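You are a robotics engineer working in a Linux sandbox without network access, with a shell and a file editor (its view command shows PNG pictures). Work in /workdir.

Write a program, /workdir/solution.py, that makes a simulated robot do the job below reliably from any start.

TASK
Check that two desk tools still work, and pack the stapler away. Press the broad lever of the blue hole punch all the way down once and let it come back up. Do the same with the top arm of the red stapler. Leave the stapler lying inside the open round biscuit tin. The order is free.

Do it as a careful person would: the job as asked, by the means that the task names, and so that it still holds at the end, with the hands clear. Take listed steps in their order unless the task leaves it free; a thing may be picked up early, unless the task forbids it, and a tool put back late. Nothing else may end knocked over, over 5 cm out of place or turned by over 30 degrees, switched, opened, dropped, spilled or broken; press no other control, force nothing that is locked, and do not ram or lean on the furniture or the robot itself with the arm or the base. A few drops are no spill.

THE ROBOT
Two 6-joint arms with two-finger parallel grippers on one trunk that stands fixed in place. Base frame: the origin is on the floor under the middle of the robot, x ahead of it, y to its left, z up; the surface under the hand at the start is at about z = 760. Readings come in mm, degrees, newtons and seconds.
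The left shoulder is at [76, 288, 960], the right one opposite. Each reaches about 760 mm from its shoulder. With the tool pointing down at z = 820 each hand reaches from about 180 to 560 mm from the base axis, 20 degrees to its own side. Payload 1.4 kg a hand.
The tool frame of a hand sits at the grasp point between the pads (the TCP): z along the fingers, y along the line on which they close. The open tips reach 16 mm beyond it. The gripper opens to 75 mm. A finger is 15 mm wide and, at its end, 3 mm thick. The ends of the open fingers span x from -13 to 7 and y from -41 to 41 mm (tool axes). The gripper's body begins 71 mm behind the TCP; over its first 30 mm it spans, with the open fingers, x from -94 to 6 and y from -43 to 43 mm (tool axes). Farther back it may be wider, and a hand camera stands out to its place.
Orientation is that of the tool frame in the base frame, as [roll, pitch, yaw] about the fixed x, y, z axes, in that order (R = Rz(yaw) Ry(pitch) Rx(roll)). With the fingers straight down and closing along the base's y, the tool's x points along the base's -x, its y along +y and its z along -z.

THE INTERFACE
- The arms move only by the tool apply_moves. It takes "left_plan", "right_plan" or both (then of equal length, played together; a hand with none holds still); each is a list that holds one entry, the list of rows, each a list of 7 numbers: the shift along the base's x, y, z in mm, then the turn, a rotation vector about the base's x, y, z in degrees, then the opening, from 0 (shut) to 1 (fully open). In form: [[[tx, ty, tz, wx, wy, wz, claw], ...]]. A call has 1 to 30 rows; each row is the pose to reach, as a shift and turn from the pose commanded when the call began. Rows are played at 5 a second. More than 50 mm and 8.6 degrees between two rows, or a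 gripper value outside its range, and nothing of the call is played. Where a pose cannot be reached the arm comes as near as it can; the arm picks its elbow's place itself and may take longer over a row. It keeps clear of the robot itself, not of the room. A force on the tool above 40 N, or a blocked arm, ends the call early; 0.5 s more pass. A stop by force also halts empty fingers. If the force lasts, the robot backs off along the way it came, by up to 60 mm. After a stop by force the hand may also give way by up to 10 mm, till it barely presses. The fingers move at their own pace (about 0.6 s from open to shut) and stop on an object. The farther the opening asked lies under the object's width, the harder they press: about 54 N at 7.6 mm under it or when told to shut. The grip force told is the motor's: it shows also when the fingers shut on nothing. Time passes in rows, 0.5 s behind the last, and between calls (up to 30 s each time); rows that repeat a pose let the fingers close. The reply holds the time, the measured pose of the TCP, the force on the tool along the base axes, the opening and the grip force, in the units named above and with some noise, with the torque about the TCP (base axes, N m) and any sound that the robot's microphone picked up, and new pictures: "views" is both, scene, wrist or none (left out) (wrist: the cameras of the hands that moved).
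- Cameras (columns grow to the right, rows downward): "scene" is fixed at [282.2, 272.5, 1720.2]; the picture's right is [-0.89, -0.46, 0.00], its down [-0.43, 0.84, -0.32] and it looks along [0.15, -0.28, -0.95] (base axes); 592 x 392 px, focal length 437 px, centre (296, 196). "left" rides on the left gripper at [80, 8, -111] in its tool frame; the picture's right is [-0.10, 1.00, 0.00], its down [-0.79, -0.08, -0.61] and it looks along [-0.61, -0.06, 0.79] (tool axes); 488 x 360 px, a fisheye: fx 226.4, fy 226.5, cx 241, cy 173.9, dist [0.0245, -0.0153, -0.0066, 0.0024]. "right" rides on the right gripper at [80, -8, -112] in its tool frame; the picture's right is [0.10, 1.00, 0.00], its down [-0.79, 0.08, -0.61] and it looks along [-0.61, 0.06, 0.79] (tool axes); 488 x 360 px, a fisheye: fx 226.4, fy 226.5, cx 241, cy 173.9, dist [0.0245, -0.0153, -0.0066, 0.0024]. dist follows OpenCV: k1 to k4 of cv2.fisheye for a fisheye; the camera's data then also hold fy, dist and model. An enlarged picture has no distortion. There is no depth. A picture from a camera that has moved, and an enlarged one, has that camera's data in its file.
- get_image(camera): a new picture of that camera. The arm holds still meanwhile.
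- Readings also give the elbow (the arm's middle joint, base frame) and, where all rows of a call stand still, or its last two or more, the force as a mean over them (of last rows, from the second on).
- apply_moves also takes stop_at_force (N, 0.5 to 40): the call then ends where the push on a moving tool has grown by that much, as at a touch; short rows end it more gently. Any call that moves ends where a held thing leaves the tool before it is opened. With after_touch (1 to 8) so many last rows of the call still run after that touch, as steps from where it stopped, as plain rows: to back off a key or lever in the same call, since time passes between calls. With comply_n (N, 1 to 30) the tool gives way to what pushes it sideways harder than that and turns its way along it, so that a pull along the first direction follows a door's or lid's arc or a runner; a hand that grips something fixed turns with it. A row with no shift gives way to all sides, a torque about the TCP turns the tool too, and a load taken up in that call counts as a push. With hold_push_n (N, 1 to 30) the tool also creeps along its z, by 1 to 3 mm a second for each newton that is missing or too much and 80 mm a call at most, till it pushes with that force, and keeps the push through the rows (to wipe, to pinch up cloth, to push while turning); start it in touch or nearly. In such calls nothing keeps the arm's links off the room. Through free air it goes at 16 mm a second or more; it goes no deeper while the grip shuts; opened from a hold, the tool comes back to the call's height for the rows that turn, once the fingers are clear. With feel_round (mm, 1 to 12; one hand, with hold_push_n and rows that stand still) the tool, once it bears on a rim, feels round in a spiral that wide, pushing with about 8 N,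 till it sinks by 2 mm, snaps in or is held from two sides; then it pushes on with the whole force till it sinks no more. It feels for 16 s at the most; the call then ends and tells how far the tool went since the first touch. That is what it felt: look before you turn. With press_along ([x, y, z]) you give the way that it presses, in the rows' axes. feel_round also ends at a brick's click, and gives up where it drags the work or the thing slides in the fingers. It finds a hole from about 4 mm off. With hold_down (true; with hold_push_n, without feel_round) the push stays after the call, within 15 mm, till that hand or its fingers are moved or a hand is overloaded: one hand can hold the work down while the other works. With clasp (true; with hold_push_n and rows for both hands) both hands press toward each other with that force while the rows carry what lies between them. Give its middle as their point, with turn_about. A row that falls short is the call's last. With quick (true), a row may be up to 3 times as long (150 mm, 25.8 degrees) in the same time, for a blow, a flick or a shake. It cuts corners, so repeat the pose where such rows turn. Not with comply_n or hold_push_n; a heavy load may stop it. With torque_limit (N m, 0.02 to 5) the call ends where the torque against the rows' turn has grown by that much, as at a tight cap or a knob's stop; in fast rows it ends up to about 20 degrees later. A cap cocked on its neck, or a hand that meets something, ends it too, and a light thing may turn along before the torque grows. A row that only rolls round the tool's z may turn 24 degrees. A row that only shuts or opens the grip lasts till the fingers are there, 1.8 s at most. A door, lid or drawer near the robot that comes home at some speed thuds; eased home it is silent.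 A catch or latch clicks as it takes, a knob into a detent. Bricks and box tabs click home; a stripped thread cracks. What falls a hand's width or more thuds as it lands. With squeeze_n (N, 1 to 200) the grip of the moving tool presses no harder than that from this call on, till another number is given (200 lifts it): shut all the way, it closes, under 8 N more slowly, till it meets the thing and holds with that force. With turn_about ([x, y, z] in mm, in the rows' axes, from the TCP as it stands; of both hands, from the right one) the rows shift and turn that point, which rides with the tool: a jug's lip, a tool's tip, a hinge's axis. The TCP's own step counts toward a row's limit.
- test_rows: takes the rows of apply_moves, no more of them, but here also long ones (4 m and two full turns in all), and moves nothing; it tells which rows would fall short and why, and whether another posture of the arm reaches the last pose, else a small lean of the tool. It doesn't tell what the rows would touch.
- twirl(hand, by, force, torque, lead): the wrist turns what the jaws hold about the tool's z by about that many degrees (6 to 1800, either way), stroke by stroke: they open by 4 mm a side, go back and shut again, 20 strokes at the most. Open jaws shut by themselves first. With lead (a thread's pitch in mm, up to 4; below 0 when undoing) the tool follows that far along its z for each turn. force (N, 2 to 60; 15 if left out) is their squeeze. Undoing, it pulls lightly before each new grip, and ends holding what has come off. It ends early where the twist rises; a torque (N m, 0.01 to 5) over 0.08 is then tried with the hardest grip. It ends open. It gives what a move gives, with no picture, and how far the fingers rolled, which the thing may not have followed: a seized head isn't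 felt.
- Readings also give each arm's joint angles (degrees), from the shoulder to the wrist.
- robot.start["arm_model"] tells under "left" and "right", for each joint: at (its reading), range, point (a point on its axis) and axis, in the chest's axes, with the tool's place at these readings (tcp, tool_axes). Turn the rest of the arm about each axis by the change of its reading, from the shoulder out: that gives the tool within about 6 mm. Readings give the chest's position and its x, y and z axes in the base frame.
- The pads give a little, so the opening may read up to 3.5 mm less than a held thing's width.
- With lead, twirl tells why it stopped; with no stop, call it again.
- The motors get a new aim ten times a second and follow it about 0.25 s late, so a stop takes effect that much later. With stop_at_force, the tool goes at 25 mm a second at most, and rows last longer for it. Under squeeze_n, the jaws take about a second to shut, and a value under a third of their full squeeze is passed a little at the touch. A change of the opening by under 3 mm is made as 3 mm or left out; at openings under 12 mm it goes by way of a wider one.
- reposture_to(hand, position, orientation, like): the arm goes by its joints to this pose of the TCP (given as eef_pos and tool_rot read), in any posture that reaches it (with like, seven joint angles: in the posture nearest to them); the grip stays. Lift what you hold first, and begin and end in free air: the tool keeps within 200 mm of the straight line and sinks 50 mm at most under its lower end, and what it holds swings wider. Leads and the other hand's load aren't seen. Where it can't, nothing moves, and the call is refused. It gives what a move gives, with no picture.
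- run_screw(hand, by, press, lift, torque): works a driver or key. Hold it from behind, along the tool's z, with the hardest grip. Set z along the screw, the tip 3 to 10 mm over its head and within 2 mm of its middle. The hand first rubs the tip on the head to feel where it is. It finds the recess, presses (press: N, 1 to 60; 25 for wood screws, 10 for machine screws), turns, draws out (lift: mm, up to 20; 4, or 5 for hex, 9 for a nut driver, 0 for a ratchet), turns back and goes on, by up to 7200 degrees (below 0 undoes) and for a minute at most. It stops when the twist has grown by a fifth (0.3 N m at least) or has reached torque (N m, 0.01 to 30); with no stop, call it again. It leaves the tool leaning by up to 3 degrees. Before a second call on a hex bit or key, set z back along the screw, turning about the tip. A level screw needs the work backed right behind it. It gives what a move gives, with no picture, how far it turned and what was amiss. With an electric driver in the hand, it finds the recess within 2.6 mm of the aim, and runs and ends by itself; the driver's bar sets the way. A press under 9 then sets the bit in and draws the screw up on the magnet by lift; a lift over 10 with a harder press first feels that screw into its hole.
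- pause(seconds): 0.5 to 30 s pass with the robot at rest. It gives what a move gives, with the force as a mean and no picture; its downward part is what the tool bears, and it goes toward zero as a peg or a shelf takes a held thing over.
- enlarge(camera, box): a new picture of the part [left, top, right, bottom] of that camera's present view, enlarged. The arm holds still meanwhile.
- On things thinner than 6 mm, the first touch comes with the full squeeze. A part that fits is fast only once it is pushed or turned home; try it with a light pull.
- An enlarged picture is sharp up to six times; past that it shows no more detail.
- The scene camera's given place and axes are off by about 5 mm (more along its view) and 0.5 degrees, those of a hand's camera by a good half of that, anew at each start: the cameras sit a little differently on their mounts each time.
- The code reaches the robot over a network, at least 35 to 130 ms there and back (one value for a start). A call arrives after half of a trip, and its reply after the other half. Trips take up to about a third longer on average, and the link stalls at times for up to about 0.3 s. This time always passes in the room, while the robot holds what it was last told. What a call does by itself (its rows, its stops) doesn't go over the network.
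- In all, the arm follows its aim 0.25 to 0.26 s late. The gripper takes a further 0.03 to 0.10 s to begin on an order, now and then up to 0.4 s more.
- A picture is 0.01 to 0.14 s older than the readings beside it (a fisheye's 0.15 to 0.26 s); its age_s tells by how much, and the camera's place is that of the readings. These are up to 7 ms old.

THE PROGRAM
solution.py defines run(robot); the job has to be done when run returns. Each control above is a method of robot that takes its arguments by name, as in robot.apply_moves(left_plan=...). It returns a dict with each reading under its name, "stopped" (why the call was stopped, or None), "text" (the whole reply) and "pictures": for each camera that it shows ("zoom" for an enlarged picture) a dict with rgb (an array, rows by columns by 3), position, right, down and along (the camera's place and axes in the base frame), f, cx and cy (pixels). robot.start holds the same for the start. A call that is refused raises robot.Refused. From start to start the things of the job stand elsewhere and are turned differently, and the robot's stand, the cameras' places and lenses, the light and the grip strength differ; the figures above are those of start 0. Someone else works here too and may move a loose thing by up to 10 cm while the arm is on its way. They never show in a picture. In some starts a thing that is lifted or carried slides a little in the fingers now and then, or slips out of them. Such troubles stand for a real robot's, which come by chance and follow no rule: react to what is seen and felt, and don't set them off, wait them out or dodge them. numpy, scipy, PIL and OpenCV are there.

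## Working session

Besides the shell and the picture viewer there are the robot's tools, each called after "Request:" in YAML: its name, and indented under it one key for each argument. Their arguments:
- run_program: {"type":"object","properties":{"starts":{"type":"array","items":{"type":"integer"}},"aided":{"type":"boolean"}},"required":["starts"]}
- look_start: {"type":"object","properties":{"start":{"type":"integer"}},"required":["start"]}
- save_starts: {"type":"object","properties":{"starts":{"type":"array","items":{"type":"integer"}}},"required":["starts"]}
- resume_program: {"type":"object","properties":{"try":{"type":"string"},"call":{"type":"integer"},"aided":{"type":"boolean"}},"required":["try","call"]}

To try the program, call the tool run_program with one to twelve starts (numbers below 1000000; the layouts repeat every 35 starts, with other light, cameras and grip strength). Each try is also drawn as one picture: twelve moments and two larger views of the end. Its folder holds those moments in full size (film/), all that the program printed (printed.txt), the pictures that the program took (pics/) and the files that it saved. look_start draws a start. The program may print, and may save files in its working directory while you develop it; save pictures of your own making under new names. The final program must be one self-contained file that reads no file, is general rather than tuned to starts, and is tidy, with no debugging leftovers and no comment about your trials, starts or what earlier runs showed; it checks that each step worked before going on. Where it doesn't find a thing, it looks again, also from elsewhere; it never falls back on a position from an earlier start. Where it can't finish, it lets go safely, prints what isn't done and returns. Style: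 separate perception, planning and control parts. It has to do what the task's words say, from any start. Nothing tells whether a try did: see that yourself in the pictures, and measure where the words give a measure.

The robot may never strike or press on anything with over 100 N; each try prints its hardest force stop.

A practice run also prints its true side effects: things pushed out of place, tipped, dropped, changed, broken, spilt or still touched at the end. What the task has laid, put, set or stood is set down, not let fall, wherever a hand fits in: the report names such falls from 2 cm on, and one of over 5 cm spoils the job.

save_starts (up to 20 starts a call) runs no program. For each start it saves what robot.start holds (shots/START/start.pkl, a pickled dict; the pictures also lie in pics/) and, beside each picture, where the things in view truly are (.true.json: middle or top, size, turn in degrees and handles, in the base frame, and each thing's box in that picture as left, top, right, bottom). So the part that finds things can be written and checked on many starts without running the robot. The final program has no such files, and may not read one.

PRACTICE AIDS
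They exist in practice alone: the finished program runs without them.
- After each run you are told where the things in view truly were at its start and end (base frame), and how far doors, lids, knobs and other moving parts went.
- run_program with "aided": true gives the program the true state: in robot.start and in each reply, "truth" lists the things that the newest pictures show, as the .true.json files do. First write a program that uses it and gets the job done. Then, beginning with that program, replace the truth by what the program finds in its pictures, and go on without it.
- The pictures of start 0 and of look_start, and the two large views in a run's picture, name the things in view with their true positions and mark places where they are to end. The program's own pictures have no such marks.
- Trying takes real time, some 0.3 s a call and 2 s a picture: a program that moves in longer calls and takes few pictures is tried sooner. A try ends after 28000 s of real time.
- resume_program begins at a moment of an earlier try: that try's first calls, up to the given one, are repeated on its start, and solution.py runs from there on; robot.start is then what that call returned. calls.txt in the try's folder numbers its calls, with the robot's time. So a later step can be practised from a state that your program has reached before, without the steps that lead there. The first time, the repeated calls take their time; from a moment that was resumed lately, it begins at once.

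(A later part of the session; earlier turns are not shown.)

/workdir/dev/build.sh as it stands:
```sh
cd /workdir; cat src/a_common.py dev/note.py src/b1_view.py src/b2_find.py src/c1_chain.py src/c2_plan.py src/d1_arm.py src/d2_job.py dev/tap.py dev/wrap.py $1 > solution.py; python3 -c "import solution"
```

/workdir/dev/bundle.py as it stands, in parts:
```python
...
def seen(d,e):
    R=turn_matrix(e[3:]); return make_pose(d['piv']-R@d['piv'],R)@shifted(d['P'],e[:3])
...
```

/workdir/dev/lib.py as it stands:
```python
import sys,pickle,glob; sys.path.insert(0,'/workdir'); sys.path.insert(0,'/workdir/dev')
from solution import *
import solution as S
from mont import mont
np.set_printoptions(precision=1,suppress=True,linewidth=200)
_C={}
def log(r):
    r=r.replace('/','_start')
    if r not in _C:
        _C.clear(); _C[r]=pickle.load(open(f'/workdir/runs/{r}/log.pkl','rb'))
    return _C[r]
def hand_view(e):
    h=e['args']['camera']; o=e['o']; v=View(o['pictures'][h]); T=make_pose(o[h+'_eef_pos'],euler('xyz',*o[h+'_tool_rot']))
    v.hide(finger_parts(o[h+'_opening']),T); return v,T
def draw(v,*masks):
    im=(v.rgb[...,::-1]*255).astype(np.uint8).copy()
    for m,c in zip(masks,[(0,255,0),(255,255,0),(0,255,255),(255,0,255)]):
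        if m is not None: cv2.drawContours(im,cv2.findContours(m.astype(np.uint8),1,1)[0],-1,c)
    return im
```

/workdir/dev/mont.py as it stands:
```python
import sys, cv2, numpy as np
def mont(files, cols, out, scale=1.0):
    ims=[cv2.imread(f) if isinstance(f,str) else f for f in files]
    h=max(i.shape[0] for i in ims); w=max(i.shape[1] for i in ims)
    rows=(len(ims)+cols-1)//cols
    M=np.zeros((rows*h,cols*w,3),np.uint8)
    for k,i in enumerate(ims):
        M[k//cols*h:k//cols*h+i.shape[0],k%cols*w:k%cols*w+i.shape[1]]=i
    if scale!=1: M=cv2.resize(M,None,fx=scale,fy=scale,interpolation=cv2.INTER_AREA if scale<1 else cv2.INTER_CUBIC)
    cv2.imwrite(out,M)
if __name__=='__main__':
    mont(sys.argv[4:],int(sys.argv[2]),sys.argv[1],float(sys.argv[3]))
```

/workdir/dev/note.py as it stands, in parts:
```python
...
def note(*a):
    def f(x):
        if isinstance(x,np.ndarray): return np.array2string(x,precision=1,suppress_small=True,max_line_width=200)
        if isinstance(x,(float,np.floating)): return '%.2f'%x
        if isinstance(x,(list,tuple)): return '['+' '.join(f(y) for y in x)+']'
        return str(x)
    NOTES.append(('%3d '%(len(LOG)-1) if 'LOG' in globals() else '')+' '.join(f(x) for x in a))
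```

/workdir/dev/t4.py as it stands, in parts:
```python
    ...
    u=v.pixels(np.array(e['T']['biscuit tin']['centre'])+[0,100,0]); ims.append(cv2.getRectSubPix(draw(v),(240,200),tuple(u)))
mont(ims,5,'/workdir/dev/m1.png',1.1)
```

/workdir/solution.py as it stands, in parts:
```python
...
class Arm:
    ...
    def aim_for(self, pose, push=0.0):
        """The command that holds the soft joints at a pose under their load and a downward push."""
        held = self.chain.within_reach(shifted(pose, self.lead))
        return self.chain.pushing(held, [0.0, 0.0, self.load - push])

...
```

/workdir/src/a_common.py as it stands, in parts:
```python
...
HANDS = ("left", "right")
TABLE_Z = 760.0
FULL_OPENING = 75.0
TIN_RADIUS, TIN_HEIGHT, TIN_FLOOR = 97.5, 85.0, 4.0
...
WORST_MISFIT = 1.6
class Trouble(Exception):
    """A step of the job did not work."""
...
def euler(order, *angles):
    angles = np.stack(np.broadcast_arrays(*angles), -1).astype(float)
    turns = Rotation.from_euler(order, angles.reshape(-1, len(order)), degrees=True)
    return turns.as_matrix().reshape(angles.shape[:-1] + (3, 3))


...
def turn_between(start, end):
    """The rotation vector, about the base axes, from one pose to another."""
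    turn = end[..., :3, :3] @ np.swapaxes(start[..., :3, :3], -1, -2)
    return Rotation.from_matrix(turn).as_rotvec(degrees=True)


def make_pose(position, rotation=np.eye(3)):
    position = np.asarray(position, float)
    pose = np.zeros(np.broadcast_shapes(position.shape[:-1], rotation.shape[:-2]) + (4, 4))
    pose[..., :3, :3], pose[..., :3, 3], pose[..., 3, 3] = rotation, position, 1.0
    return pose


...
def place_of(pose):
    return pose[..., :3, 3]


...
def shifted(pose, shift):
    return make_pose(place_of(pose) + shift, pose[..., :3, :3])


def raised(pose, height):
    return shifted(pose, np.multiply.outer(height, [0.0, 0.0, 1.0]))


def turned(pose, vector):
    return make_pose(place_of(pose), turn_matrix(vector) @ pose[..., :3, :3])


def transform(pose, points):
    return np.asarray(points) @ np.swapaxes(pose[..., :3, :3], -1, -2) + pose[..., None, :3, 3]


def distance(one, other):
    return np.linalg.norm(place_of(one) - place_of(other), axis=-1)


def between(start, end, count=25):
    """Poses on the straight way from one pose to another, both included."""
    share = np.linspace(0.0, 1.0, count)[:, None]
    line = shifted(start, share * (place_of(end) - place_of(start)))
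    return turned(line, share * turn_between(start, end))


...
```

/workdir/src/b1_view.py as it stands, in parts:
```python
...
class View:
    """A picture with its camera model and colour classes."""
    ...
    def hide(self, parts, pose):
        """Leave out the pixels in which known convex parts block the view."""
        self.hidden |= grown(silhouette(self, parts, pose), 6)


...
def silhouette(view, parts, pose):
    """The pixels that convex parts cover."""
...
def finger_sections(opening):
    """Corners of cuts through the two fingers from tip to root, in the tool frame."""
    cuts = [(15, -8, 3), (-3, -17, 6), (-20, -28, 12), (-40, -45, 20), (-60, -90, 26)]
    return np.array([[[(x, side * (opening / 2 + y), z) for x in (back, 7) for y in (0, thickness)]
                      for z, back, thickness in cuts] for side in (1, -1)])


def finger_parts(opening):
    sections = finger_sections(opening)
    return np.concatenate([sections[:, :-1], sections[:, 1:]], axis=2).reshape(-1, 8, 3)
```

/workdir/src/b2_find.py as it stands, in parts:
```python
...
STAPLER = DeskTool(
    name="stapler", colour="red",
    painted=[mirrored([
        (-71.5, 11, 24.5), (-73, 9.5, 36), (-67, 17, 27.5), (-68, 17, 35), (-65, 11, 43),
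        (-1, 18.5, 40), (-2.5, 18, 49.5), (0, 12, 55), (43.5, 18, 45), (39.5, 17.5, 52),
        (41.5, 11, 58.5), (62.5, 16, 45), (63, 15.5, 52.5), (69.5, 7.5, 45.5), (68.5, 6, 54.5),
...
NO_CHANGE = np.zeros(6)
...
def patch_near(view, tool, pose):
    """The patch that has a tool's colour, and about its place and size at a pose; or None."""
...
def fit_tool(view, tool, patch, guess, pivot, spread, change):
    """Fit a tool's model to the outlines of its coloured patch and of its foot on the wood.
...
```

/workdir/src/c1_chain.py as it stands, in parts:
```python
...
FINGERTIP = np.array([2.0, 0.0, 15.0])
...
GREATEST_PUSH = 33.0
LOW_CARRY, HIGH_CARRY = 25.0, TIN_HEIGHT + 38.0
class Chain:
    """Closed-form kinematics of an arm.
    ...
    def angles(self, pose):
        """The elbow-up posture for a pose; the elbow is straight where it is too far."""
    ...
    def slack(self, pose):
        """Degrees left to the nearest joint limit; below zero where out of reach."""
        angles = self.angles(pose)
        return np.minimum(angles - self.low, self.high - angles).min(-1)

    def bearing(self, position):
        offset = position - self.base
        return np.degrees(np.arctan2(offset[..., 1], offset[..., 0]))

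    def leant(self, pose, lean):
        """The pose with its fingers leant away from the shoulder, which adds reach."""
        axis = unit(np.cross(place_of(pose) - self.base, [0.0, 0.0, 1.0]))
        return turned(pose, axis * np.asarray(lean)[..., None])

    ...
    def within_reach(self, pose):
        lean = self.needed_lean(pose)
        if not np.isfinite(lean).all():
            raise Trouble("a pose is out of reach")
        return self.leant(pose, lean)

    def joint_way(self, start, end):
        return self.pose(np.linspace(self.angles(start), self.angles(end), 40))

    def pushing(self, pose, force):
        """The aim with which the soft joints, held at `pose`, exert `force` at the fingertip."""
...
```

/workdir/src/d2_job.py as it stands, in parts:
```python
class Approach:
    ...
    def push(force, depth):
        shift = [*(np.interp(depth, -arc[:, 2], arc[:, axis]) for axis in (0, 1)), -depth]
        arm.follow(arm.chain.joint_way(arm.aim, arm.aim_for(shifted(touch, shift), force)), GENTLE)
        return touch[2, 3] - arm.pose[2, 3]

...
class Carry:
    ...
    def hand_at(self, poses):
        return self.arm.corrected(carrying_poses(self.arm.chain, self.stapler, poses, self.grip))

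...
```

Request:
run_program:
  starts: [6,7,13,14,15,16]
  aided: true

```text
start 6: the program ran to its end; ended at 157 s after 121 calls; force stops 0; side effects: none; picture: runs/009_start6/film.png
truly, at the start (base frame, mm): hole punch lever middle [530.0, -100.0, 818.0], turned to -0.0 degrees (shut 0.0, open 16.0); stapler arm middle [445.0, -271.0, 801.0], turned to -0.0 degrees (shut 0.0, open 9.0); stapler middle [446.0, -270.0, 776.0], turned -112.0 degrees; biscuit tin middle [488.0, 132.0, 802.0], turned -69.0 degrees; lid middle [520.0, 380.0, 777.0], turned -90.0 degrees; hole punch middle [540.0, -100.0, 779.0], turned -90.0 degrees; grey board middle [745.0, -255.0, 761.0], turned -4.0 degrees; glue pot middle [755.0, 285.0, 783.0], turned -90.0 degrees; sponge middle [765.0, 430.0, 775.0]; eraser middle [730.0, -90.0, 766.0], turned -65.0 degrees; bone folder middle [754.0, 102.0, 763.0], turned -78.0 degrees
truly, at the end (base frame, mm): hole punch lever middle [530.0, -100.0, 818.0], turned to -0.0 degrees (shut 0.0, open 16.0); stapler arm middle [483.0, 125.0, 805.0], turned to -0.0 degrees (shut 0.0, open 9.0); stapler middle [484.0, 126.0, 780.0], turned -140.0 degrees; biscuit tin middle [488.0, 132.0, 802.0], turned -69.0 degrees; lid middle [520.0, 380.0, 777.0], turned -90.0 degrees
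truly, parts that move: hole punch lever turns from 0 (shut) to 16 (open) degrees: -0 at the start, -0 to 16 on the way, -0 at the end; stapler arm turns from 0 (shut) to 9 (open) degrees: -0 at the start, -0 to 9 on the way, -0 at the end
Done.

start 7: the program ran to its end; ended at 202 s after 158 calls; force stops 0; side effects: none; picture: runs/009_start7/film.png
truly, at the start (base frame, mm): hole punch lever middle [480.0, 0.0, 818.0], turned to -0.0 degrees (shut 0.0, open 16.0); stapler arm middle [546.0, -188.0, 801.0], turned to -0.0 degrees (shut 0.0, open 9.0); stapler middle [545.0, -189.0, 776.0], turned 32.0 degrees; biscuit tin middle [438.0, 200.0, 802.0], turned -9.0 degrees; lid middle [470.0, 480.0, 777.0], turned -90.0 degrees; hole punch middle [490.0, 0.0, 779.0], turned -90.0 degrees; glue pot middle [705.0, 385.0, 783.0], turned -90.0 degrees; bone folder middle [704.0, 202.0, 763.0], turned -78.0 degrees; grey board middle [695.0, -155.0, 761.0], turned -4.0 degrees; ruler middle [680.0, -560.0, 761.0], turned -88.0 degrees; sponge middle [715.0, 530.0, 775.0]; eraser middle [680.0, 10.0, 766.0], turned -65.0 degrees; iron weight middle [828.0, -288.0, 799.0], turned -90.0 degrees; foil sheet middle [824.0, 365.0, 761.0], its own corners [[776.0, 440.0, 761.0], [773.0, 291.0, 760.0], [873.0, 289.0, 760.0], [875.0, 439.0, 761.0]], 100% lying open; pencil middle [735.0, 25.0, 764.0], turned -96.0 degrees
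truly, at the end (base frame, mm): hole punch lever middle [480.0, 0.0, 818.0], turned to -0.0 degrees (shut 0.0, open 16.0); stapler arm middle [433.0, 209.0, 805.0], turned to -0.0 degrees (shut 0.0, open 9.0); stapler middle [435.0, 209.0, 780.0], turned 171.0 degrees; biscuit tin middle [438.0, 200.0, 802.0], turned -9.0 degrees; lid middle [470.0, 480.0, 777.0], turned -90.0 degrees; ruler middle [680.0, -560.0, 761.0], turned -88.0 degrees
truly, parts that move: hole punch lever turns from 0 (shut) to 16 (open) degrees: -0 at the start, -0 to 16 on the way, -0 at the end; stapler arm turns from 0 (shut) to 9 (open) degrees: -0 at the start, -0 to 9 on the way, -0 at the end; fifth signature turns from 0 (shut) to 175 (open) degrees: -0 at the start, -0 to -0 on the way, -0 at the end; third signature turns from 0 (shut) to 175 (open) degrees: -0 at the start, -0 to -0 on the way, -0 at the end; fourth signature turns from 0 (shut) to 175 (open) degrees: -0 at the start, -0 to -0 on the way, -0 at the end
Done.

start 13: the program ran to its end; ended at 196 s after 156 calls; force stops 0; side effects: none; picture: runs/009_start13/film.png
truly, at the start (base frame, mm): hole punch lever middle [480.0, -100.0, 818.0], turned to -0.0 degrees (shut 0.0, open 16.0); stapler arm middle [443.0, -307.0, 801.0], turned to -0.0 degrees (shut 0.0, open 9.0); stapler middle [442.0, -306.0, 776.0], turned -32.0 degrees; biscuit tin middle [543.0, 102.0, 802.0], turned -82.0 degrees; lid middle [470.0, 380.0, 777.0], turned -90.0 degrees; hole punch middle [490.0, -100.0, 779.0], turned -90.0 degrees; grey board middle [695.0, -255.0, 761.0], turned -4.0 degrees; glue pot middle [705.0, 285.0, 783.0], turned -90.0 degrees; sponge middle [715.0, 430.0, 775.0];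 eraser middle [680.0, -90.0, 766.0], turned -65.0 degrees; bone folder middle [704.0, 102.0, 763.0], turned -78.0 degrees; cotton rag middle [696.0, 574.0, 770.0], its own corners [[734.0, 618.0, 761.0], [787.0, 555.0, 761.0], [631.0, 493.0, 761.0], [657.0, 601.0, 765.0]], 64% lying open; pencil middle [735.0, -75.0, 764.0], turned -96.0 degrees; foil sheet middle [824.0, 265.0, 761.0], its own corners [[776.0, 340.0, 761.0], [773.0, 191.0, 760.0], [873.0, 189.0, 760.0], [875.0, 339.0, 761.0]], 100% lying open; iron weight middle [828.0, -388.0, 799.0], turned -90.0 degrees
truly, at the end (base frame, mm): hole punch lever middle [480.0, -100.0, 818.0], turned to -0.0 degrees (shut 0.0, open 16.0); stapler arm middle [536.0, 110.0, 805.0], turned to -0.0 degrees (shut 0.0, open 9.0); stapler middle [537.0, 110.0, 780.0], turned 160.0 degrees; biscuit tin middle [543.0, 102.0, 802.0], turned -82.0 degrees; lid middle [470.0, 380.0, 777.0], turned -90.0 degrees
truly, parts that move: hole punch lever turns from 0 (shut) to 16 (open) degrees: -0 at the start, -0 to 16 on the way, -0 at the end; stapler arm turns from 0 (shut) to 9 (open) degrees: -0 at the start, -0 to 9 on the way, -0 at the end; front board turns from 90 (shut) to 0 (open) degrees: 0 at the start, 0 to 0 on the way, 0 at the end; cover spine turns from 90 (shut) to 0 (open) degrees: -0 at the start, -0 to -0 on the way, -0 at the end
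Done.

start 14: the program ran to its end; ended at 145 s after 114 calls; force stops 0; side effects: none; picture: runs/009_start14/film.png
truly, at the start (base frame, mm): hole punch lever middle [480.0, -100.0, 818.0], turned to -0.0 degrees (shut 0.0, open 16.0); stapler arm middle [517.0, -268.0, 801.0], turned to -0.0 degrees (shut 0.0, open 9.0); stapler middle [517.0, -269.0, 776.0], turned 95.0 degrees; biscuit tin middle [430.0, 98.0, 802.0], turned 3.0 degrees; lid middle [470.0, 380.0, 777.0], turned -90.0 degrees; hole punch middle [490.0, -100.0, 779.0], turned -90.0 degrees; grey board middle [695.0, -255.0, 761.0], turned -4.0 degrees; glue pot middle [705.0, 285.0, 783.0], turned -90.0 degrees; sponge middle [715.0, 430.0, 775.0]; eraser middle [680.0, -90.0, 766.0], turned -65.0 degrees; bone folder middle [704.0, 102.0, 763.0], turned -78.0 degrees; cotton rag middle [696.0, 574.0, 770.0], its own corners [[734.0, 618.0, 761.0], [787.0, 555.0, 761.0], [631.0, 493.0, 761.0], [657.0, 601.0, 765.0]], 64% lying open; pencil middle [735.0, -75.0, 764.0], turned -96.0 degrees; foil sheet middle [824.0, 265.0, 761.0], its own corners [[776.0, 340.0, 761.0], [773.0, 191.0, 760.0], [873.0, 189.0, 760.0], [875.0, 339.0, 761.0]], 100% lying open
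truly, at the end (base frame, mm): hole punch lever middle [480.0, -100.0, 818.0], turned to -0.0 degrees (shut 0.0, open 16.0); stapler arm middle [429.0, 96.0, 805.0], turned to -0.0 degrees (shut 0.0, open 9.0); stapler middle [430.0, 97.0, 780.0], turned -132.0 degrees; biscuit tin middle [430.0, 98.0, 802.0], turned 3.0 degrees; lid middle [470.0, 380.0, 777.0], turned -90.0 degrees
truly, parts that move: hole punch lever turns from 0 (shut) to 16 (open) degrees: -0 at the start, -0 to 16 on the way, -0 at the end; stapler arm turns from 0 (shut) to 9 (open) degrees: -0 at the start, -0 to 9 on the way, -0 at the end
Done.

start 15: the program ran to its end; ended at 212 s after 159 calls; force stops 0; side effects: none; picture: runs/009_start15/film.png
truly, at the start (base frame, mm): hole punch lever middle [530.0, -50.0, 818.0], turned to -0.0 degrees (shut 0.0, open 16.0); stapler arm middle [541.0, -200.0, 801.0], turned to -0.0 degrees (shut 0.0, open 9.0); stapler middle [540.0, -201.0, 776.0], turned 32.0 degrees; biscuit tin middle [521.0, 162.0, 802.0], turned -167.0 degrees; lid middle [520.0, 430.0, 777.0], turned -90.0 degrees; hole punch middle [540.0, -50.0, 779.0], turned -90.0 degrees; glue pot middle [755.0, 335.0, 783.0], turned -90.0 degrees; grey board middle [745.0, -205.0, 761.0], turned -4.0 degrees; bone folder middle [754.0, 152.0, 763.0], turned -78.0 degrees; sponge middle [765.0, 480.0, 775.0]; eraser middle [730.0, -40.0, 766.0], turned -65.0 degrees
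truly, at the end (base frame, mm): hole punch lever middle [530.0, -50.0, 818.0], turned to -0.0 degrees (shut 0.0, open 16.0); stapler arm middle [507.0, 171.0, 805.0], turned to -0.0 degrees (shut 0.0, open 9.0); stapler middle [508.0, 171.0, 780.0], turned 170.0 degrees; biscuit tin middle [521.0, 162.0, 802.0], turned -167.0 degrees; lid middle [520.0, 430.0, 777.0], turned -90.0 degrees
truly, parts that move: hole punch lever turns from 0 (shut) to 16 (open) degrees: -0 at the start, -0 to 16 on the way, -0 at the end; stapler arm turns from 0 (shut) to 9 (open) degrees: -0 at the start, -0 to 9 on the way, -0 at the end
Done.

start 16: the program ran to its end; ended at 180 s after 138 calls; force stops 0; side effects: none; picture: runs/009_start16/film.png
truly, at the start (base frame, mm): hole punch lever middle [480.0, -50.0, 818.0], turned to -0.0 degrees (shut 0.0, open 16.0); stapler arm middle [494.0, -245.0, 801.0], turned to -0.0 degrees (shut 0.0, open 9.0); stapler middle [494.0, -244.0, 776.0], turned -74.0 degrees; biscuit tin middle [454.0, 203.0, 802.0], turned -82.0 degrees; lid middle [470.0, 430.0, 777.0], turned -90.0 degrees; hole punch middle [490.0, -50.0, 779.0], turned -90.0 degrees; glue pot middle [705.0, 335.0, 783.0], turned -90.0 degrees; grey board middle [695.0, -205.0, 761.0], turned -4.0 degrees; bone folder middle [704.0, 152.0, 763.0], turned -78.0 degrees; sponge middle [715.0, 480.0, 775.0]; eraser middle [680.0, -40.0, 766.0], turned -65.0 degrees; ruler middle [680.0, -610.0, 761.0], turned -88.0 degrees; iron weight middle [828.0, -338.0, 799.0], turned -90.0 degrees; foil sheet middle [824.0, 315.0, 761.0], its own corners [[776.0, 390.0, 761.0], [773.0, 241.0, 760.0], [873.0, 239.0, 760.0], [875.0, 389.0, 761.0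]], 100% lying open
truly, at the end (base frame, mm): hole punch lever middle [480.0, -50.0, 818.0], turned to -0.0 degrees (shut 0.0, open 16.0); stapler arm middle [445.0, 193.0, 805.0], turned to -0.0 degrees (shut 0.0, open 9.0); stapler middle [446.0, 194.0, 780.0], turned -131.0 degrees; biscuit tin middle [454.0, 203.0, 802.0], turned -82.0 degrees; lid middle [470.0, 430.0, 777.0], turned -90.0 degrees
truly, parts that move: hole punch lever turns from 0 (shut) to 16 (open) degrees: -0 at the start, -0 to 16 on the way, -0 at the end; stapler arm turns from 0 (shut) to 9 (open) degrees: -0 at the start, -0 to 9 on the way, -0 at the end
Setback: the stapler is not where it was.
Done.
```

```bash
cd /workdir && for s in 15 16; do tac runs/009_start$s/notes.txt | sed '/closed/q' | tac | grep -v -E "locate|survey" | cut -c1-150 | sed 's/\.00//g'; done; grep -B3 SETBACK runs/009_start16/notes.txt
```

```text
123 closed 34.60 [ 0.7 -0.6 -1.3] [-3.3 -3.  -0. ]
125 sight stapler [ 2.5  0.9  4.8  2.  10.7 -0.1] 1.22
125 held 0 34.60 [[423 -157 776] 90 0 [760 792]]
126   miss [ 0.7 -0.2 13.9] [ 0.4  1.3 -7.3]
127   miss [ 0.4 -0.   2.3] [0.9 1.2 3.8]
129 sight stapler [ 0.   0.   0.8  2.1  0.8 -1.2] 1.35
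129 held 2.73 34.60 [[423 -156 802] 90 1 [785 820]]
130   miss [-1.5  1.4  0.3] [0.9 1.2 3.8]
132 sight stapler [-1.1  0.5 -1.8  0.4 -2.3 -0.9] 1.23
132 held 4.53 34.60 [[426 -160 909] 89 8 [883 935]]
134   miss [-1.8  0.7 -1.7] [0.9 1.2 3.8]
136 sight stapler [ 1.3  0.6 -0.3  0.   1.2 -0.1] 0.53
136 held 3.83 34.60 [[521 163 910] 168 4 [890 929]]
136 sight tin [-16.5  -3.6  -3.    0.4   2.8   0. ] 0.62
137   miss [-2.3  1.  -1.7] [0.9 1.2 3.8]
138   miss [-0.9  0.3 -0.9] [-0.9  1.9  2.5]
140 sight stapler [ 0.3 -0.1  0.2 -0.   0.4  0.3] 0.60
140 held 3.16 34.60 [[516 165 897] 169 4 [877 917]]
140 sight tin [-13.7  -3.9  -2.5   0.5   4.7  -0. ] 0.57
141   miss [-1.   0.7 -9.1] [-0.9  1.9  2.5]
142   miss [-1.1  0.1 -4.2] [-1.7  2.5 -4.8]
143   miss [-0.1 -0.3 -0.8] [-2.6  2.6 -8.2]
145 sight stapler [-0.3 -0.6 -0.2  0.4 -0.3  0.1] 0.62
145 held 2.92 34.60 [[518 166 880] 169 4 [861 898]]
145 sight tin [-15.1  -3.2  -2.2  -0.5   3.5   0. ] 0.54
146   miss [-1.4  0.4 -3.1] [-2.6  2.6 -8.2]
147   miss [-2.6  0.1 -2.7] [-2.6  2.6 -8.2]
148   miss [-0.3 -0.1  1.1] [ -4.7   2.7 -10.4]
149   lower 12.90 1 0.10 [[509 170 785] 169 4 [765 806]]
150   lower 1 -1.60 4.40 [[508 170 783] 169 4 [763 803]]
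151   lower -1.60 -4.20 6.20 [[507 170 782] 169 3 [764 800]]
154 released [[508 171 780] 170 0 [764 796]]
 93 closed 34.80 [-0.1  1.1 -0.2] [-0.6  0.7  0.5]
 95 sight stapler [ 3.1  0.7 -1.4  0.4  0.3  0.1] 0.72
 95 held 0 34.80 [[434 -205 776] -83 0 [760 792]]
 96   miss [ 2.6 -0.6  9.1] [ -4.5   0.7 -13.3]
 97   miss [ 3.1 -1.4  4. ] [-2.4  0.2 -6. ]
 98   miss [ 0.6 -0.9 -0.9] [-0.  -1.  -2.8]
100 sight stapler [ 0.1 -0.1 -0.   0.1  0.  -0.1] 0.60
100 held 0.26 34.80 [[434 -203 801] -82 1 [784 818]]
101   miss [-2.4 -0.4 -0.6] [-0.  -1.  -2.8]
102   miss [-2.3 -0.1 -2.9] [-2.  -1.4 -3.3]
103   miss [-0.   0.4 -1.2] [-3.8 -1.5 -5.6]
105 sight stapler [-0.   0.3 -0.8  0.6  0.1 -0.3] 0.66
105 held 1.15 34.80 [[433 -204 899] -82 1 [883 916]]
107   miss [ -2.7  -0.1 -10.6] [-3.8 -1.5 -5.6]
108   miss [ 0.  -1.1  4.3] [ -6.   -1.6 -14. ]
109   miss [ 0.7 -0.   6.6] [ -5.9  -2.4 -10.5]
111 sight stapler [ 1.2  0.7  2.5 -0.4  2.8 -0.3] 0.68
111 held 7.01 34.80 [[450 198 894] -131 6 [870 918]]
111 sight tin [-0.9 10.5 12.9  2.7 -0.4  0. ] 0.50
112   miss [ -0.6  -0.8 -16.2] [-5.4 -2.4 -5.2]
113   miss [0.8 0.8 5.6] [ -5.8  -3.1 -14. ]
114   miss [0.4 0.7 4.7] [-5.2 -2.5 -9.5]
116 sight stapler [-0.1  0.1  0.1  0.  -0.2  0. ] 0.71
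116 held 0.34 34.80 [[451 201 890] -131 6 [867 914]]
116 sight tin [ 0.5 11.3 12.8  3.   0.   0. ] 0.47
117   miss [ -0.6  -1.2 -16.4] [-4.9 -2.  -5.8]
118   miss [ 0.6  0.2 -2.2] [ -5.4  -3.  -14. ]
120 sight stapler [ 0.8  0.4  0.3 -0.7  0.9 -0.2] 0.71
120 held 2.64 34.80 [[451 201 877] -131 5 [854 899]]
120 sight tin [ 1.1 10.8 12.3  2.9  0.3  0. ] 0.38
121   miss [1.6 1.2 9.5] [ -5.4  -3.  -14. ]
122   miss [ -2.4  -4.  -18.4] [-4.1 -2.  -6.4]
123   miss [ 2.1  2.7 10.7] [ -6.   -5.2 -14. ]
124   miss [ -0.9  -1.1 -10.8] [-4.3 -3.  -5.4]
125   miss [ 0.5  0.3 -0.2] [ -4.9  -3.8 -14. ]
126   lower 14.15 3.15 -1.20 [[446 194 784] -131 2 [766 802]]
127   lower 3.15 -1.85 2.70 [[445 194 781] -131 1 [764 797]]
128   lower -1.85 -2.05 2.60 [[445 194 780] -131 1 [764 797]]
129   lower -2.05 -3.05 4.40 [[445 194 780] -131 1 [764 797]]
132 released [[446 194 780] -131 0 [764 796]]
 38   miss [1.8 0.5 4.9] [-0.3 -0.5  0. ]
 39   miss [1.3 0.5 1.7] [ 1.2 -0.2  4. ]
 41 sight stapler [-31.6  55.8  13.7   2.4  -6.1  -8.4] 2.39
 41 SETBACK the stapler is not where it was
```

```bash
cd /workdir && cat > dev/t8.py <<'E'
from lib import *
L=log(sys.argv[1]); h=sys.argv[2]; o=L[0]['o']; aim=make_pose(o[h+'_eef_pos'],euler('xyz',*o[h+'_tool_rot']))
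st=pickle.load(open('/workdir/shots/%d/start.pkl'%(int(sys.argv[1].split('/')[1])%35%20),'rb')); ch=Chain(st['arm_model'][h],np.array(st['chest position']))
for i,e in enumerate(L):
    p=e['args'].get(h+'_plan')
    if p:
        r=np.array(p[0]); aim=turned(shifted(aim,r[-1,:3]),r[-1,3:6]); o=e['o']; P=make_pose(o[h+'_eef_pos'],euler('xyz',*o[h+'_tool_rot']))
        if int(sys.argv[3])<=i<=int(sys.argv[4]): print(i,o['t'],len(r),r[-1,:6],'aimq',ch.angles(aim)[:4],'dq',(ch.angles(P)-ch.angles(aim))[:5],'d',place_of(P)-place_of(aim),o[h+'_force'][2])
E
cd dev; python3 t8.py 009/16 right 106 126
```

```text
106 140.5 21 [ 10.  414.5  26.9  10.3   0.1 -46.9] aimq [52.4 62.3 10.4 61.3] dq [-0.4  1.6 -0.6  2.7 -0.4] d [ -2.7  -8.5 -19.4] -3.4
107 141.7 3 [0. 0. 0. 0. 0. 0.] aimq [52.4 62.3 10.4 61.3] dq [-0.3  1.4 -0.4  2.4 -0.4] d [ -2.4  -7.9 -17.9] -3.8
108 142.9 3 [-1.9  0.3 -8.4  0.   0.  -0. ] aimq [52.6 59.5 17.8 56.7] dq [-0.2  2.6 -1.6  3.1 -0.3] d [ -3.2  -7.2 -24.4] -0.4
109 144.1 3 [-0.  -1.   3.4 -0.  -0.   0. ] aimq [52.5 59.5 17.  57.5] dq [-0.2  2.2  0.3  1.8 -0.3] d [ -3.8  -7.3 -30.2] -2.5
112 146.6 3 [ 1.8  3.7  0.2  0.3  0.6 -0.4] aimq [52.5 63.9  8.3 62. ] dq [-0.1 -0.9  3.5 -0.3 -0.1] d [ -2.9  -6.3 -12.7] -5.1
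113 147.8 3 [-0.4 -0.6 -9.2 -0.9  0.6  0. ] aimq [52.5 65.3  6.9 62.9] dq [-0.1  0.6  2.7  0.4 -0.1] d [ -3.9  -7.4 -25.3] -1.4
114 149.0 3 [ 0.7  0.7  4.9  0.9 -0.7 -0. ] aimq [52.5 62.6 11.8 59.7] dq [-0.1  2.5 -0.5  2.5 -0.1] d [ -4.2  -7.9 -29.4] -0.8
117 151.6 4 [  1.9   1.6 -15.7  -0.9   0.6   0. ] aimq [52.4 65.5  9.2 60.5] dq [-0.1 -0.1  1.5  1.1 -0.1] d [ -3.7  -6.8 -11.8] -3.3
118 152.9 3 [-0.5 -0.9 -8.7 -0.9  0.6  0. ] aimq [52.4 67.1  7.4 61.7] dq [-0.1  0.   2.3  0.7 -0. ] d [ -4.4  -7.3 -17.3] -1.5
121 156.1 7 [  1.5   0.6 -41.9  -0.9   0.6   0. ] aimq [52.3 65.4 19.8 52.1] dq [-0.1  1.7  1.2  1.2 -0.1] d [ -6.3  -9.4 -28.7] -2.8
122 157.3 3 [ 1.1  0.7  7.7  0.  -0.   0. ] aimq [52.3 66.9 15.1 55.3] dq [-0.  -0.3  1.6  0.4  0. ] d [-3.4 -4.9 -8.5] -1.5
123 158.4 3 [-1.7 -2.9 -7.8 -0.   0.   0. ] aimq [52.2 64.2 22.2 50.9] dq [-0.   2.2  0.4  1.6 -0. ] d [ -6.2  -8.7 -29.8] -3.4
124 160.2 6 [  2.4   3.  -32.3   0.   -0.    0. ] aimq [52.2 66.  26.1 45.3] dq [-0.   0.7  1.   1.2 -0. ] d [ -5.6  -7.9 -17. ] -0.9
125 161.4 3 [-0.5 -0.6 -8.7 -0.   0.  -0. ] aimq [52.2 65.8 28.3 43.1] dq [0.  1.  0.7 1.6 0.1] d [ -6.5  -8.7 -18.9] -2.1
126 163.0 5 [ -8.7 -11.5 -23.8  -3.4   2.6   0. ] aimq [52.2 67.  29.4 45.1] dq [ 0.   0.   0.7  0.7 -0.1] d [-4.  -4.3 -6.1] -1.2
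```

```bash
cd /workdir/dev && cat > t3.py <<'E'
from lib import *
A=[]
for s in range(20):
    st=pickle.load(open('/workdir/shots/%d/start.pkl'%s,'rb'))
    for h in HANDS:
        c=Chain(st['arm_model'][h],np.array(st['chest position'])); A.append(np.r_[abs(c.base),c.shoulder,c.links,c.tool_offset])
A=np.array(A); print(A.mean(0),A.std(0),sep='\n'); print(A[32:34])
st=pickle.load(open('/workdir/shots/16/start.pkl','rb')); ch=Chain(st['arm_model']['right'],np.array(st['chest position']))
L=log('009/16')
for i in (0,60,107,113,118,125):
    o=L[i]['o']; P=make_pose(o['right_eef_pos'],euler('xyz',*o['right_tool_rot'])); print(ch.angles(P),o['right_joint angles'])
E
python3 t3.py
```

```text
[ 60.  300.  960.   20.  264.  252.2  74.   44.   -0.  166.3]
[0.1 0.1 0.1 0.  0.  0.  0.  0.  0.  0. ]
[[ 60.2 300.  960.1  20.  263.9 252.3  74.   43.9   0.  166.3]
 [ 60.2 300.  960.1  20.  264.  252.2  74.   43.9  -0.  166.3]]
[-0.2 26.7 79.7 73.4  0.4 -0.1] [-0.3, 26.7, 0.0, 93.3, 59.7, 90.4, -0.2]
[ 23.8  32.   78.8  66.1 -10.5 -73.5] [23.9, 32.1, 0.0, 92.5, 52.4, 79.5, -73.5]
[52.1 63.6 10.  63.7 -0.7  2. ] [52.1, 64.0, 0.0, 22.9, 50.4, 89.3, 2.0]
[52.4 65.9  9.7 63.3 -0.6  2.8] [52.4, 66.1, 0.0, 23.0, 49.8, 89.4, 2.7]
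[52.3 67.1  9.8 62.4 -0.6  2.8] [52.3, 67.1, 0.0, 23.5, 48.6, 89.4, 2.8]
[52.3 66.9 29.  44.7 -0.6  2.8] [52.2, 67.0, 0.0, 42.5, 31.2, 89.4, 2.8]
```

```bash
cd /workdir/dev && cat > t3.py <<'E'
from lib import *
ims=[]
for r,i in [('009/15',125),('009/15',136),('009/13',None),('009/7',None),('009/6',None),('009/16',111)]:
    L=log(r)
    if i is None: i=[k for k,e in enumerate(L) if e.get('fits') and e['o'][e['args']['camera']+'_grip_force']>20][-5]
    v,T=hand_view(L[i]); n,a=L[i]['fits'][0]; s=fit_tool(v,STAPLER,patch_near(v,STAPLER,a[0][2]),a[0][2],a[1],a[2],NO_CHANGE); print(r,i,s.change,s.misfit)
    ims.append(draw(v,patch_near(v,STAPLER,a[0][2]),silhouette(v,STAPLER.painted,s.pose),silhouette(v,[STAPLER.foot],s.pose),v.masks['wood'])[:280,130:350])
mont(ims,6,'/workdir/dev/m1.png',1.1)
E
python3 t3.py
```

```text
009/15 125 [ 2.5  0.9  4.8  2.  10.7 -0.1] 1.2189899416381513
009/15 136 [ 1.3  0.6 -0.3  0.   1.2 -0.1] 0.5312520255626669
009/13 126 [ 0.2  0.8  0.7  1.7  0.  -1.9] 1.3945340308773182
009/7 125 [-0.4 -1.9  0.6  1.6 -0.6  0.8] 0.9632370815737037
009/6 86 [-0.4  0.4  0.4  0.2 -0.4 -0.6] 0.6525255412858438
009/16 111 [ 1.2  0.7  2.5 -0.4  2.8 -0.3] 0.6792016210754053
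```

View /workdir/dev/m1.png

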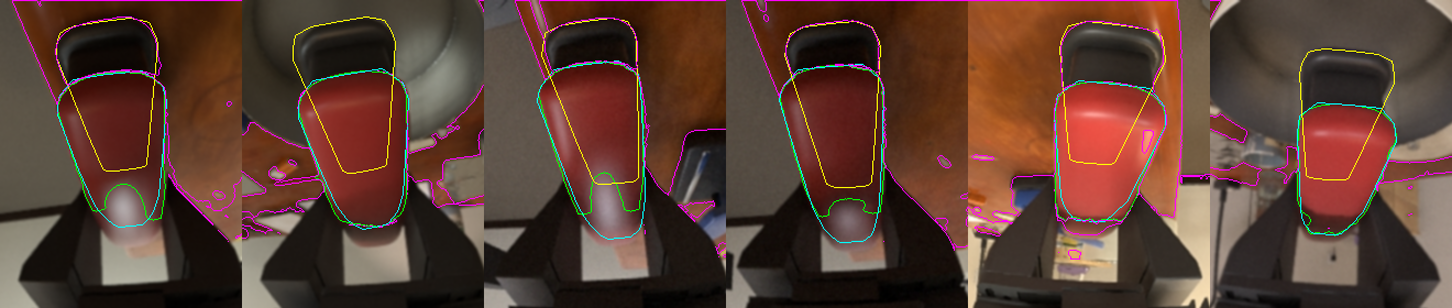

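```bash
cd /workdir && cat > dev/ed.py <<'E'
class F:
    def __init__(s,n): s.n='/workdir/src/'+n+'.py'; s.s=open(s.n).read()
    def __enter__(s): return s
    def __exit__(s,t,*a):
        if t is None: open(s.n,'w').write(s.s)
    def sub(s,a,b):
        assert a in s.s,a
        s.s=s.s.replace(a,b)
    def cut(s,a,b,new):
        i=s.s.index(a); j=s.s.index(b,i) if b else len(s.s); s.s=s.s[:i]+new+s.s[j:]
E
cat > src/d1_arm.py <<'E'
# =============================================================================
# Control
# =============================================================================

ROWS_PER_SECOND = 5
ROWS_PER_CALL = 22
TRAVEL_Z = TABLE_Z + 170.0
STAPLER_WEIGHT = 3.0
FAST, STEADY, GENTLE = 210.0, 110.0, 50.0  # mm/s


def paced(way, speed):
    """One pose for each row along closely spaced poses, starting and ending softly."""
    turns = turn_between(way[:-1], way[1:])
    shifts = np.diff(place_of(way), axis=0)
    lengths = np.maximum(np.linalg.norm(shifts, axis=1) * ROWS_PER_SECOND / speed,
                         np.linalg.norm(turns, axis=1) / min(8.0, speed / 15.0)) + 1e-6
    marks = np.concatenate([[0.0], np.cumsum(lengths)])
    paces = np.array([0.4, *[1.0] * int(marks[-1]), 0.5, 0.15])
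    stations = np.interp(np.cumsum(paces) / paces.sum() * marks[-1], marks, np.arange(len(way)))
    index = np.minimum(stations.astype(int), len(way) - 2)
    share = (stations - index)[:, None]
    return turned(shifted(way[index], share * shifts[index]), share * turns[index])


class Arm:
    """Moves one arm with soft joints, and keeps its last command and readings."""

    def __init__(self, robot, hand):
        self.robot, self.hand = robot, hand
        self.chain = Chain(robot.start["arm_model"][hand], np.array(robot.start["chest position"]))
        self.reply = robot.start
        self.target = self.aim = self.pose  # where the hand is wanted, and the command for that
        self.aimed_opening = min(self.opening, FULL_OPENING)
        self.aim_is_known = True
        self.lift = 0.0  # the upward force that the hand exerts
        self.lead = np.zeros(6)  # by how much the command leads each joint against friction
        self.offset, self.twist = np.zeros(3), np.zeros(3)  # of the readings against the layout

    @property
    def pose(self):
        rotation = euler("xyz", *self.reply[f"{self.hand}_tool_rot"])
        return make_pose(self.reply[f"{self.hand}_eef_pos"], rotation)

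    @property
    def pivot(self):
        return make_pose(place_of(self.pose))

    @property
    def opening(self):
        return self.reply[f"{self.hand}_opening"]

    @property
    def upward_force(self):
        return self.reply[f"{self.hand}_force"][2]

    def view(self):
        self.reply = self.robot.pause(seconds=0.5)
        view = View(self.robot.get_image(camera=self.hand)["pictures"][self.hand])
        view.hide(finger_parts(self.opening), self.pose)
        return view

    def align(self, sighting):
        """Take over what the hand's camera has shown about the errors of the readings."""
        self.offset = sighting.change[:3]
        self.twist = euler("Z", -self.chain.bearing(place_of(self.pose))) @ sighting.change[3:]

    def corrected(self, pose):
        """What the arm reads when its hand is truly at a pose in the layout."""
        twist = euler("Z", self.chain.bearing(place_of(pose))) @ self.twist
        return turned(shifted(pose, self.offset), twist)

    def play(self, aims, **options):
        """Command one row for each pose."""
        for first in range(0, len(aims), ROWS_PER_CALL):
            part = aims[first:first + ROWS_PER_CALL]
            rows = np.column_stack([place_of(part) - place_of(self.aim), turn_between(self.aim, part),
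                                    np.full(len(part), self.aimed_opening / FULL_OPENING)])
            self.reply = self.robot.apply_moves(**{f"{self.hand}_plan": [rows.tolist()]}, **options)
            self.aim = part[-1]
            if self.reply["stopped"] or "out of reach" in self.reply["text"]:
                self.target = self.aim = self.pose
                self.aim_is_known, self.lift, self.lead = False, 0.0, np.zeros(6)
                raise Trouble(f"the {self.hand} arm stopped: {self.reply['stopped'] or 'out of reach'}")

    def set_opening(self, opening, rows=4, **options):
        self.aimed_opening = opening
        self.play(np.array([self.aim] * rows), **options)

    def follow(self, way, speed, lift=None):
        """Go along closely spaced poses, while the hand's upward force changes to `lift`."""
        way = self.chain.within_reach(way)
        lifts = np.linspace(self.lift, self.lift if lift is None else lift, len(way))
        angles = self.chain.angles(way)
        aims = self.chain.pose(angles + self.lead + lifts[:, None] * self.chain.give(angles))
        self.play(paced(np.concatenate([[self.aim], aims]), speed))
        self.target, self.lift = way[-1], lifts[-1]

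    def line_to(self, pose, speed=STEADY, lift=None):
        self.follow(between(self.target, pose), speed, lift)

    def travel_to(self, pose, speed=FAST):
        """Go up, over everything on the table, and down to a pose."""
        up, down = (self.chain.within_reach(between(end, raised(end, max(0.0, TRAVEL_Z - end[2, 3]))))
                    for end in (self.target, pose))
        self.lead = np.zeros(6)
        self.follow(np.concatenate([up, self.chain.joint_way(up[-1], down[-1]), down[::-1]]), speed)

    def settle_at(self, pose, speed=STEADY):
        """Go straight to a pose and make up for the joints' friction."""
        for _ in range(3):
            self.line_to(pose, speed)
            miss = place_of(pose) - place_of(self.pose)
            note("  miss", miss, self.lead)
            if (np.abs(miss) < [2.0, 2.0, 3.5]).all():
                return
            lag = self.chain.angles(self.target) - self.chain.angles(self.pose)
            self.lead = np.clip(self.lead + 0.8 * lag, -2.5, 2.5)
        if np.linalg.norm(miss) > 18.0:
            raise Trouble(f"something is in the {self.hand} hand's way")

    def withdraw(self):
        """Rise until the hand hangs free, whatever the last command was."""
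        for _ in range(6):
            if self.pose[2, 3] < TRAVEL_Z - 40.0:
                with suppress(Trouble, self.robot.Refused):
                    self.line_to(raised(self.target, 50.0))

    def park(self):
        """Fold the arm to its own side, out of the scene camera's view of the work."""
        rest = self.chain.pose([np.sign(self.chain.base[1]) * 40.0, 0.0, 92.0, 70.0, 0.0, 0.0])
        if distance(self.target, rest) > 30.0:
            self.travel_to(rest)
        if not self.aim_is_known:
            self.reply = self.robot.reposture_to(
                hand=self.hand, position=place_of(rest).tolist(),
                orientation=Rotation.from_matrix(rest[:3, :3]).as_euler("xyz", degrees=True).tolist(),
                like=self.reply[f"{self.hand}_joint angles"])
            self.target = self.aim = rest
            self.aim_is_known = True


E
cd dev; python3 - <<'E'
from ed import F
with F('c1_chain') as f:
    f.sub("LEAST_BEND = 17.0","LEAST_BEND = 22.0")
    f.cut("    def pushing(",None,'''    def give(self, angles):
        """By how many degrees each joint's command has to lead it to lift 1 N at the fingertip."""
        nudge = 0.01
        tips = transform(self.pose(angles[..., None, :] + nudge * np.eye(7, 6)), [FINGERTIP])[..., 0, 2]
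        levers = (tips[..., :6] - tips[..., 6:]) / np.radians(nudge)
        return np.degrees(levers / self.STIFFNESS)


''')
    f.cut("    def slack(","    def bearing",'''    def allows(self, angles):
        return ((angles >= self.low) & (angles <= self.high)).all(-1)

''')
    f.sub("self.slack(self.leant(poses[left], lean)) >= 0]]","self.allows(self.angles(self.leant(poses[left], lean)))]]")
    f.sub("np.arange(0.0, 61.0, 1.0)","np.arange(0.0, 60.0, 0.5)")
with F('c2_plan') as f:
    f.cut("        deepest = chain","            note(\"plan press",'''        deepest = chain.angles(chain.within_reach(raised(touch, -20.0)))
        if chain.allows(deepest - GREATEST_PUSH * chain.give(deepest)):
''')
with F('b2_find') as f:
    f.sub("return seen if seen.misfit < WORST_MISFIT else None","return seen if seen.misfit < WORST_CLOSE_MISFIT else None")
with F('a_common') as f:
    f.sub("WORST_MISFIT = 1.6\n","")
with F('b2_find') as f:
    f.sub("NO_CHANGE = np","WORST_MISFIT, WORST_CLOSE_MISFIT = 1.6, 2.2  # from close by, glare spoils more of an outline\nNO_CHANGE = np")
with F('d2_job') as f:
    f.sub("arm.follow(arm.chain.joint_way(arm.aim, arm.aim_for(shifted(touch, shift), force)), GENTLE)","arm.line_to(shifted(touch, shift), GENTLE, lift=-force)")
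    f.sub("    push(3.0, 0.0)\n","    push(0.0, 0.0)\n")
    f.sub("self.arm.travel_to(self.arm.aim_for(raised(origin @ self.grip, 2 * LOW_CARRY)), STEADY)","self.arm.travel_to(raised(origin @ self.grip, 2 * LOW_CARRY), STEADY)")
    f.sub("        arm.load = STAPLER_WEIGHT\n","        arm.lift, arm.lead = STAPLER_WEIGHT, np.zeros(6)\n")
    f.sub("arm.follow(arm.chain.within_reach(arm.aim_for(self.hand_at(way))), STEADY)","arm.follow(self.hand_at(way), STEADY)")
    f.sub("arm.line_to(arm.aim_for(raised(rest, height), STAPLER_WEIGHT + 2.0 * stalls), GENTLE)","arm.line_to(raised(rest, height), GENTLE, lift=-2.0 * stalls)")
    f.sub("        arm.load, width = 0.0, arm.opening\n        arm.line_to(arm.aim_for(raised(rest, height)), GENTLE)\n","        arm.line_to(raised(rest, height), GENTLE, lift=0.0)\n        width = arm.opening\n")
    f.sub("arm.line_to(arm.aim_for(raised(rest, 70.0)), 70.0)","arm.line_to(raised(rest, 70.0), 70.0)")
    f.sub("        expected = hand @ (np","        view.hide([finger_sections(self.arm.opening).reshape(-1, 3)], hand)\n        expected = hand @ (np")
    f.sub("(HIGH_CARRY - 10.0, TIN_HEIGHT + 10.0, TIN_HEIGHT - 30.0)","(HIGH_CARRY - 10.0, TIN_HEIGHT + 10.0, 50.0, 14.0)")
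E
cd ..; sh dev/build.sh
```

```text
(no output)
```

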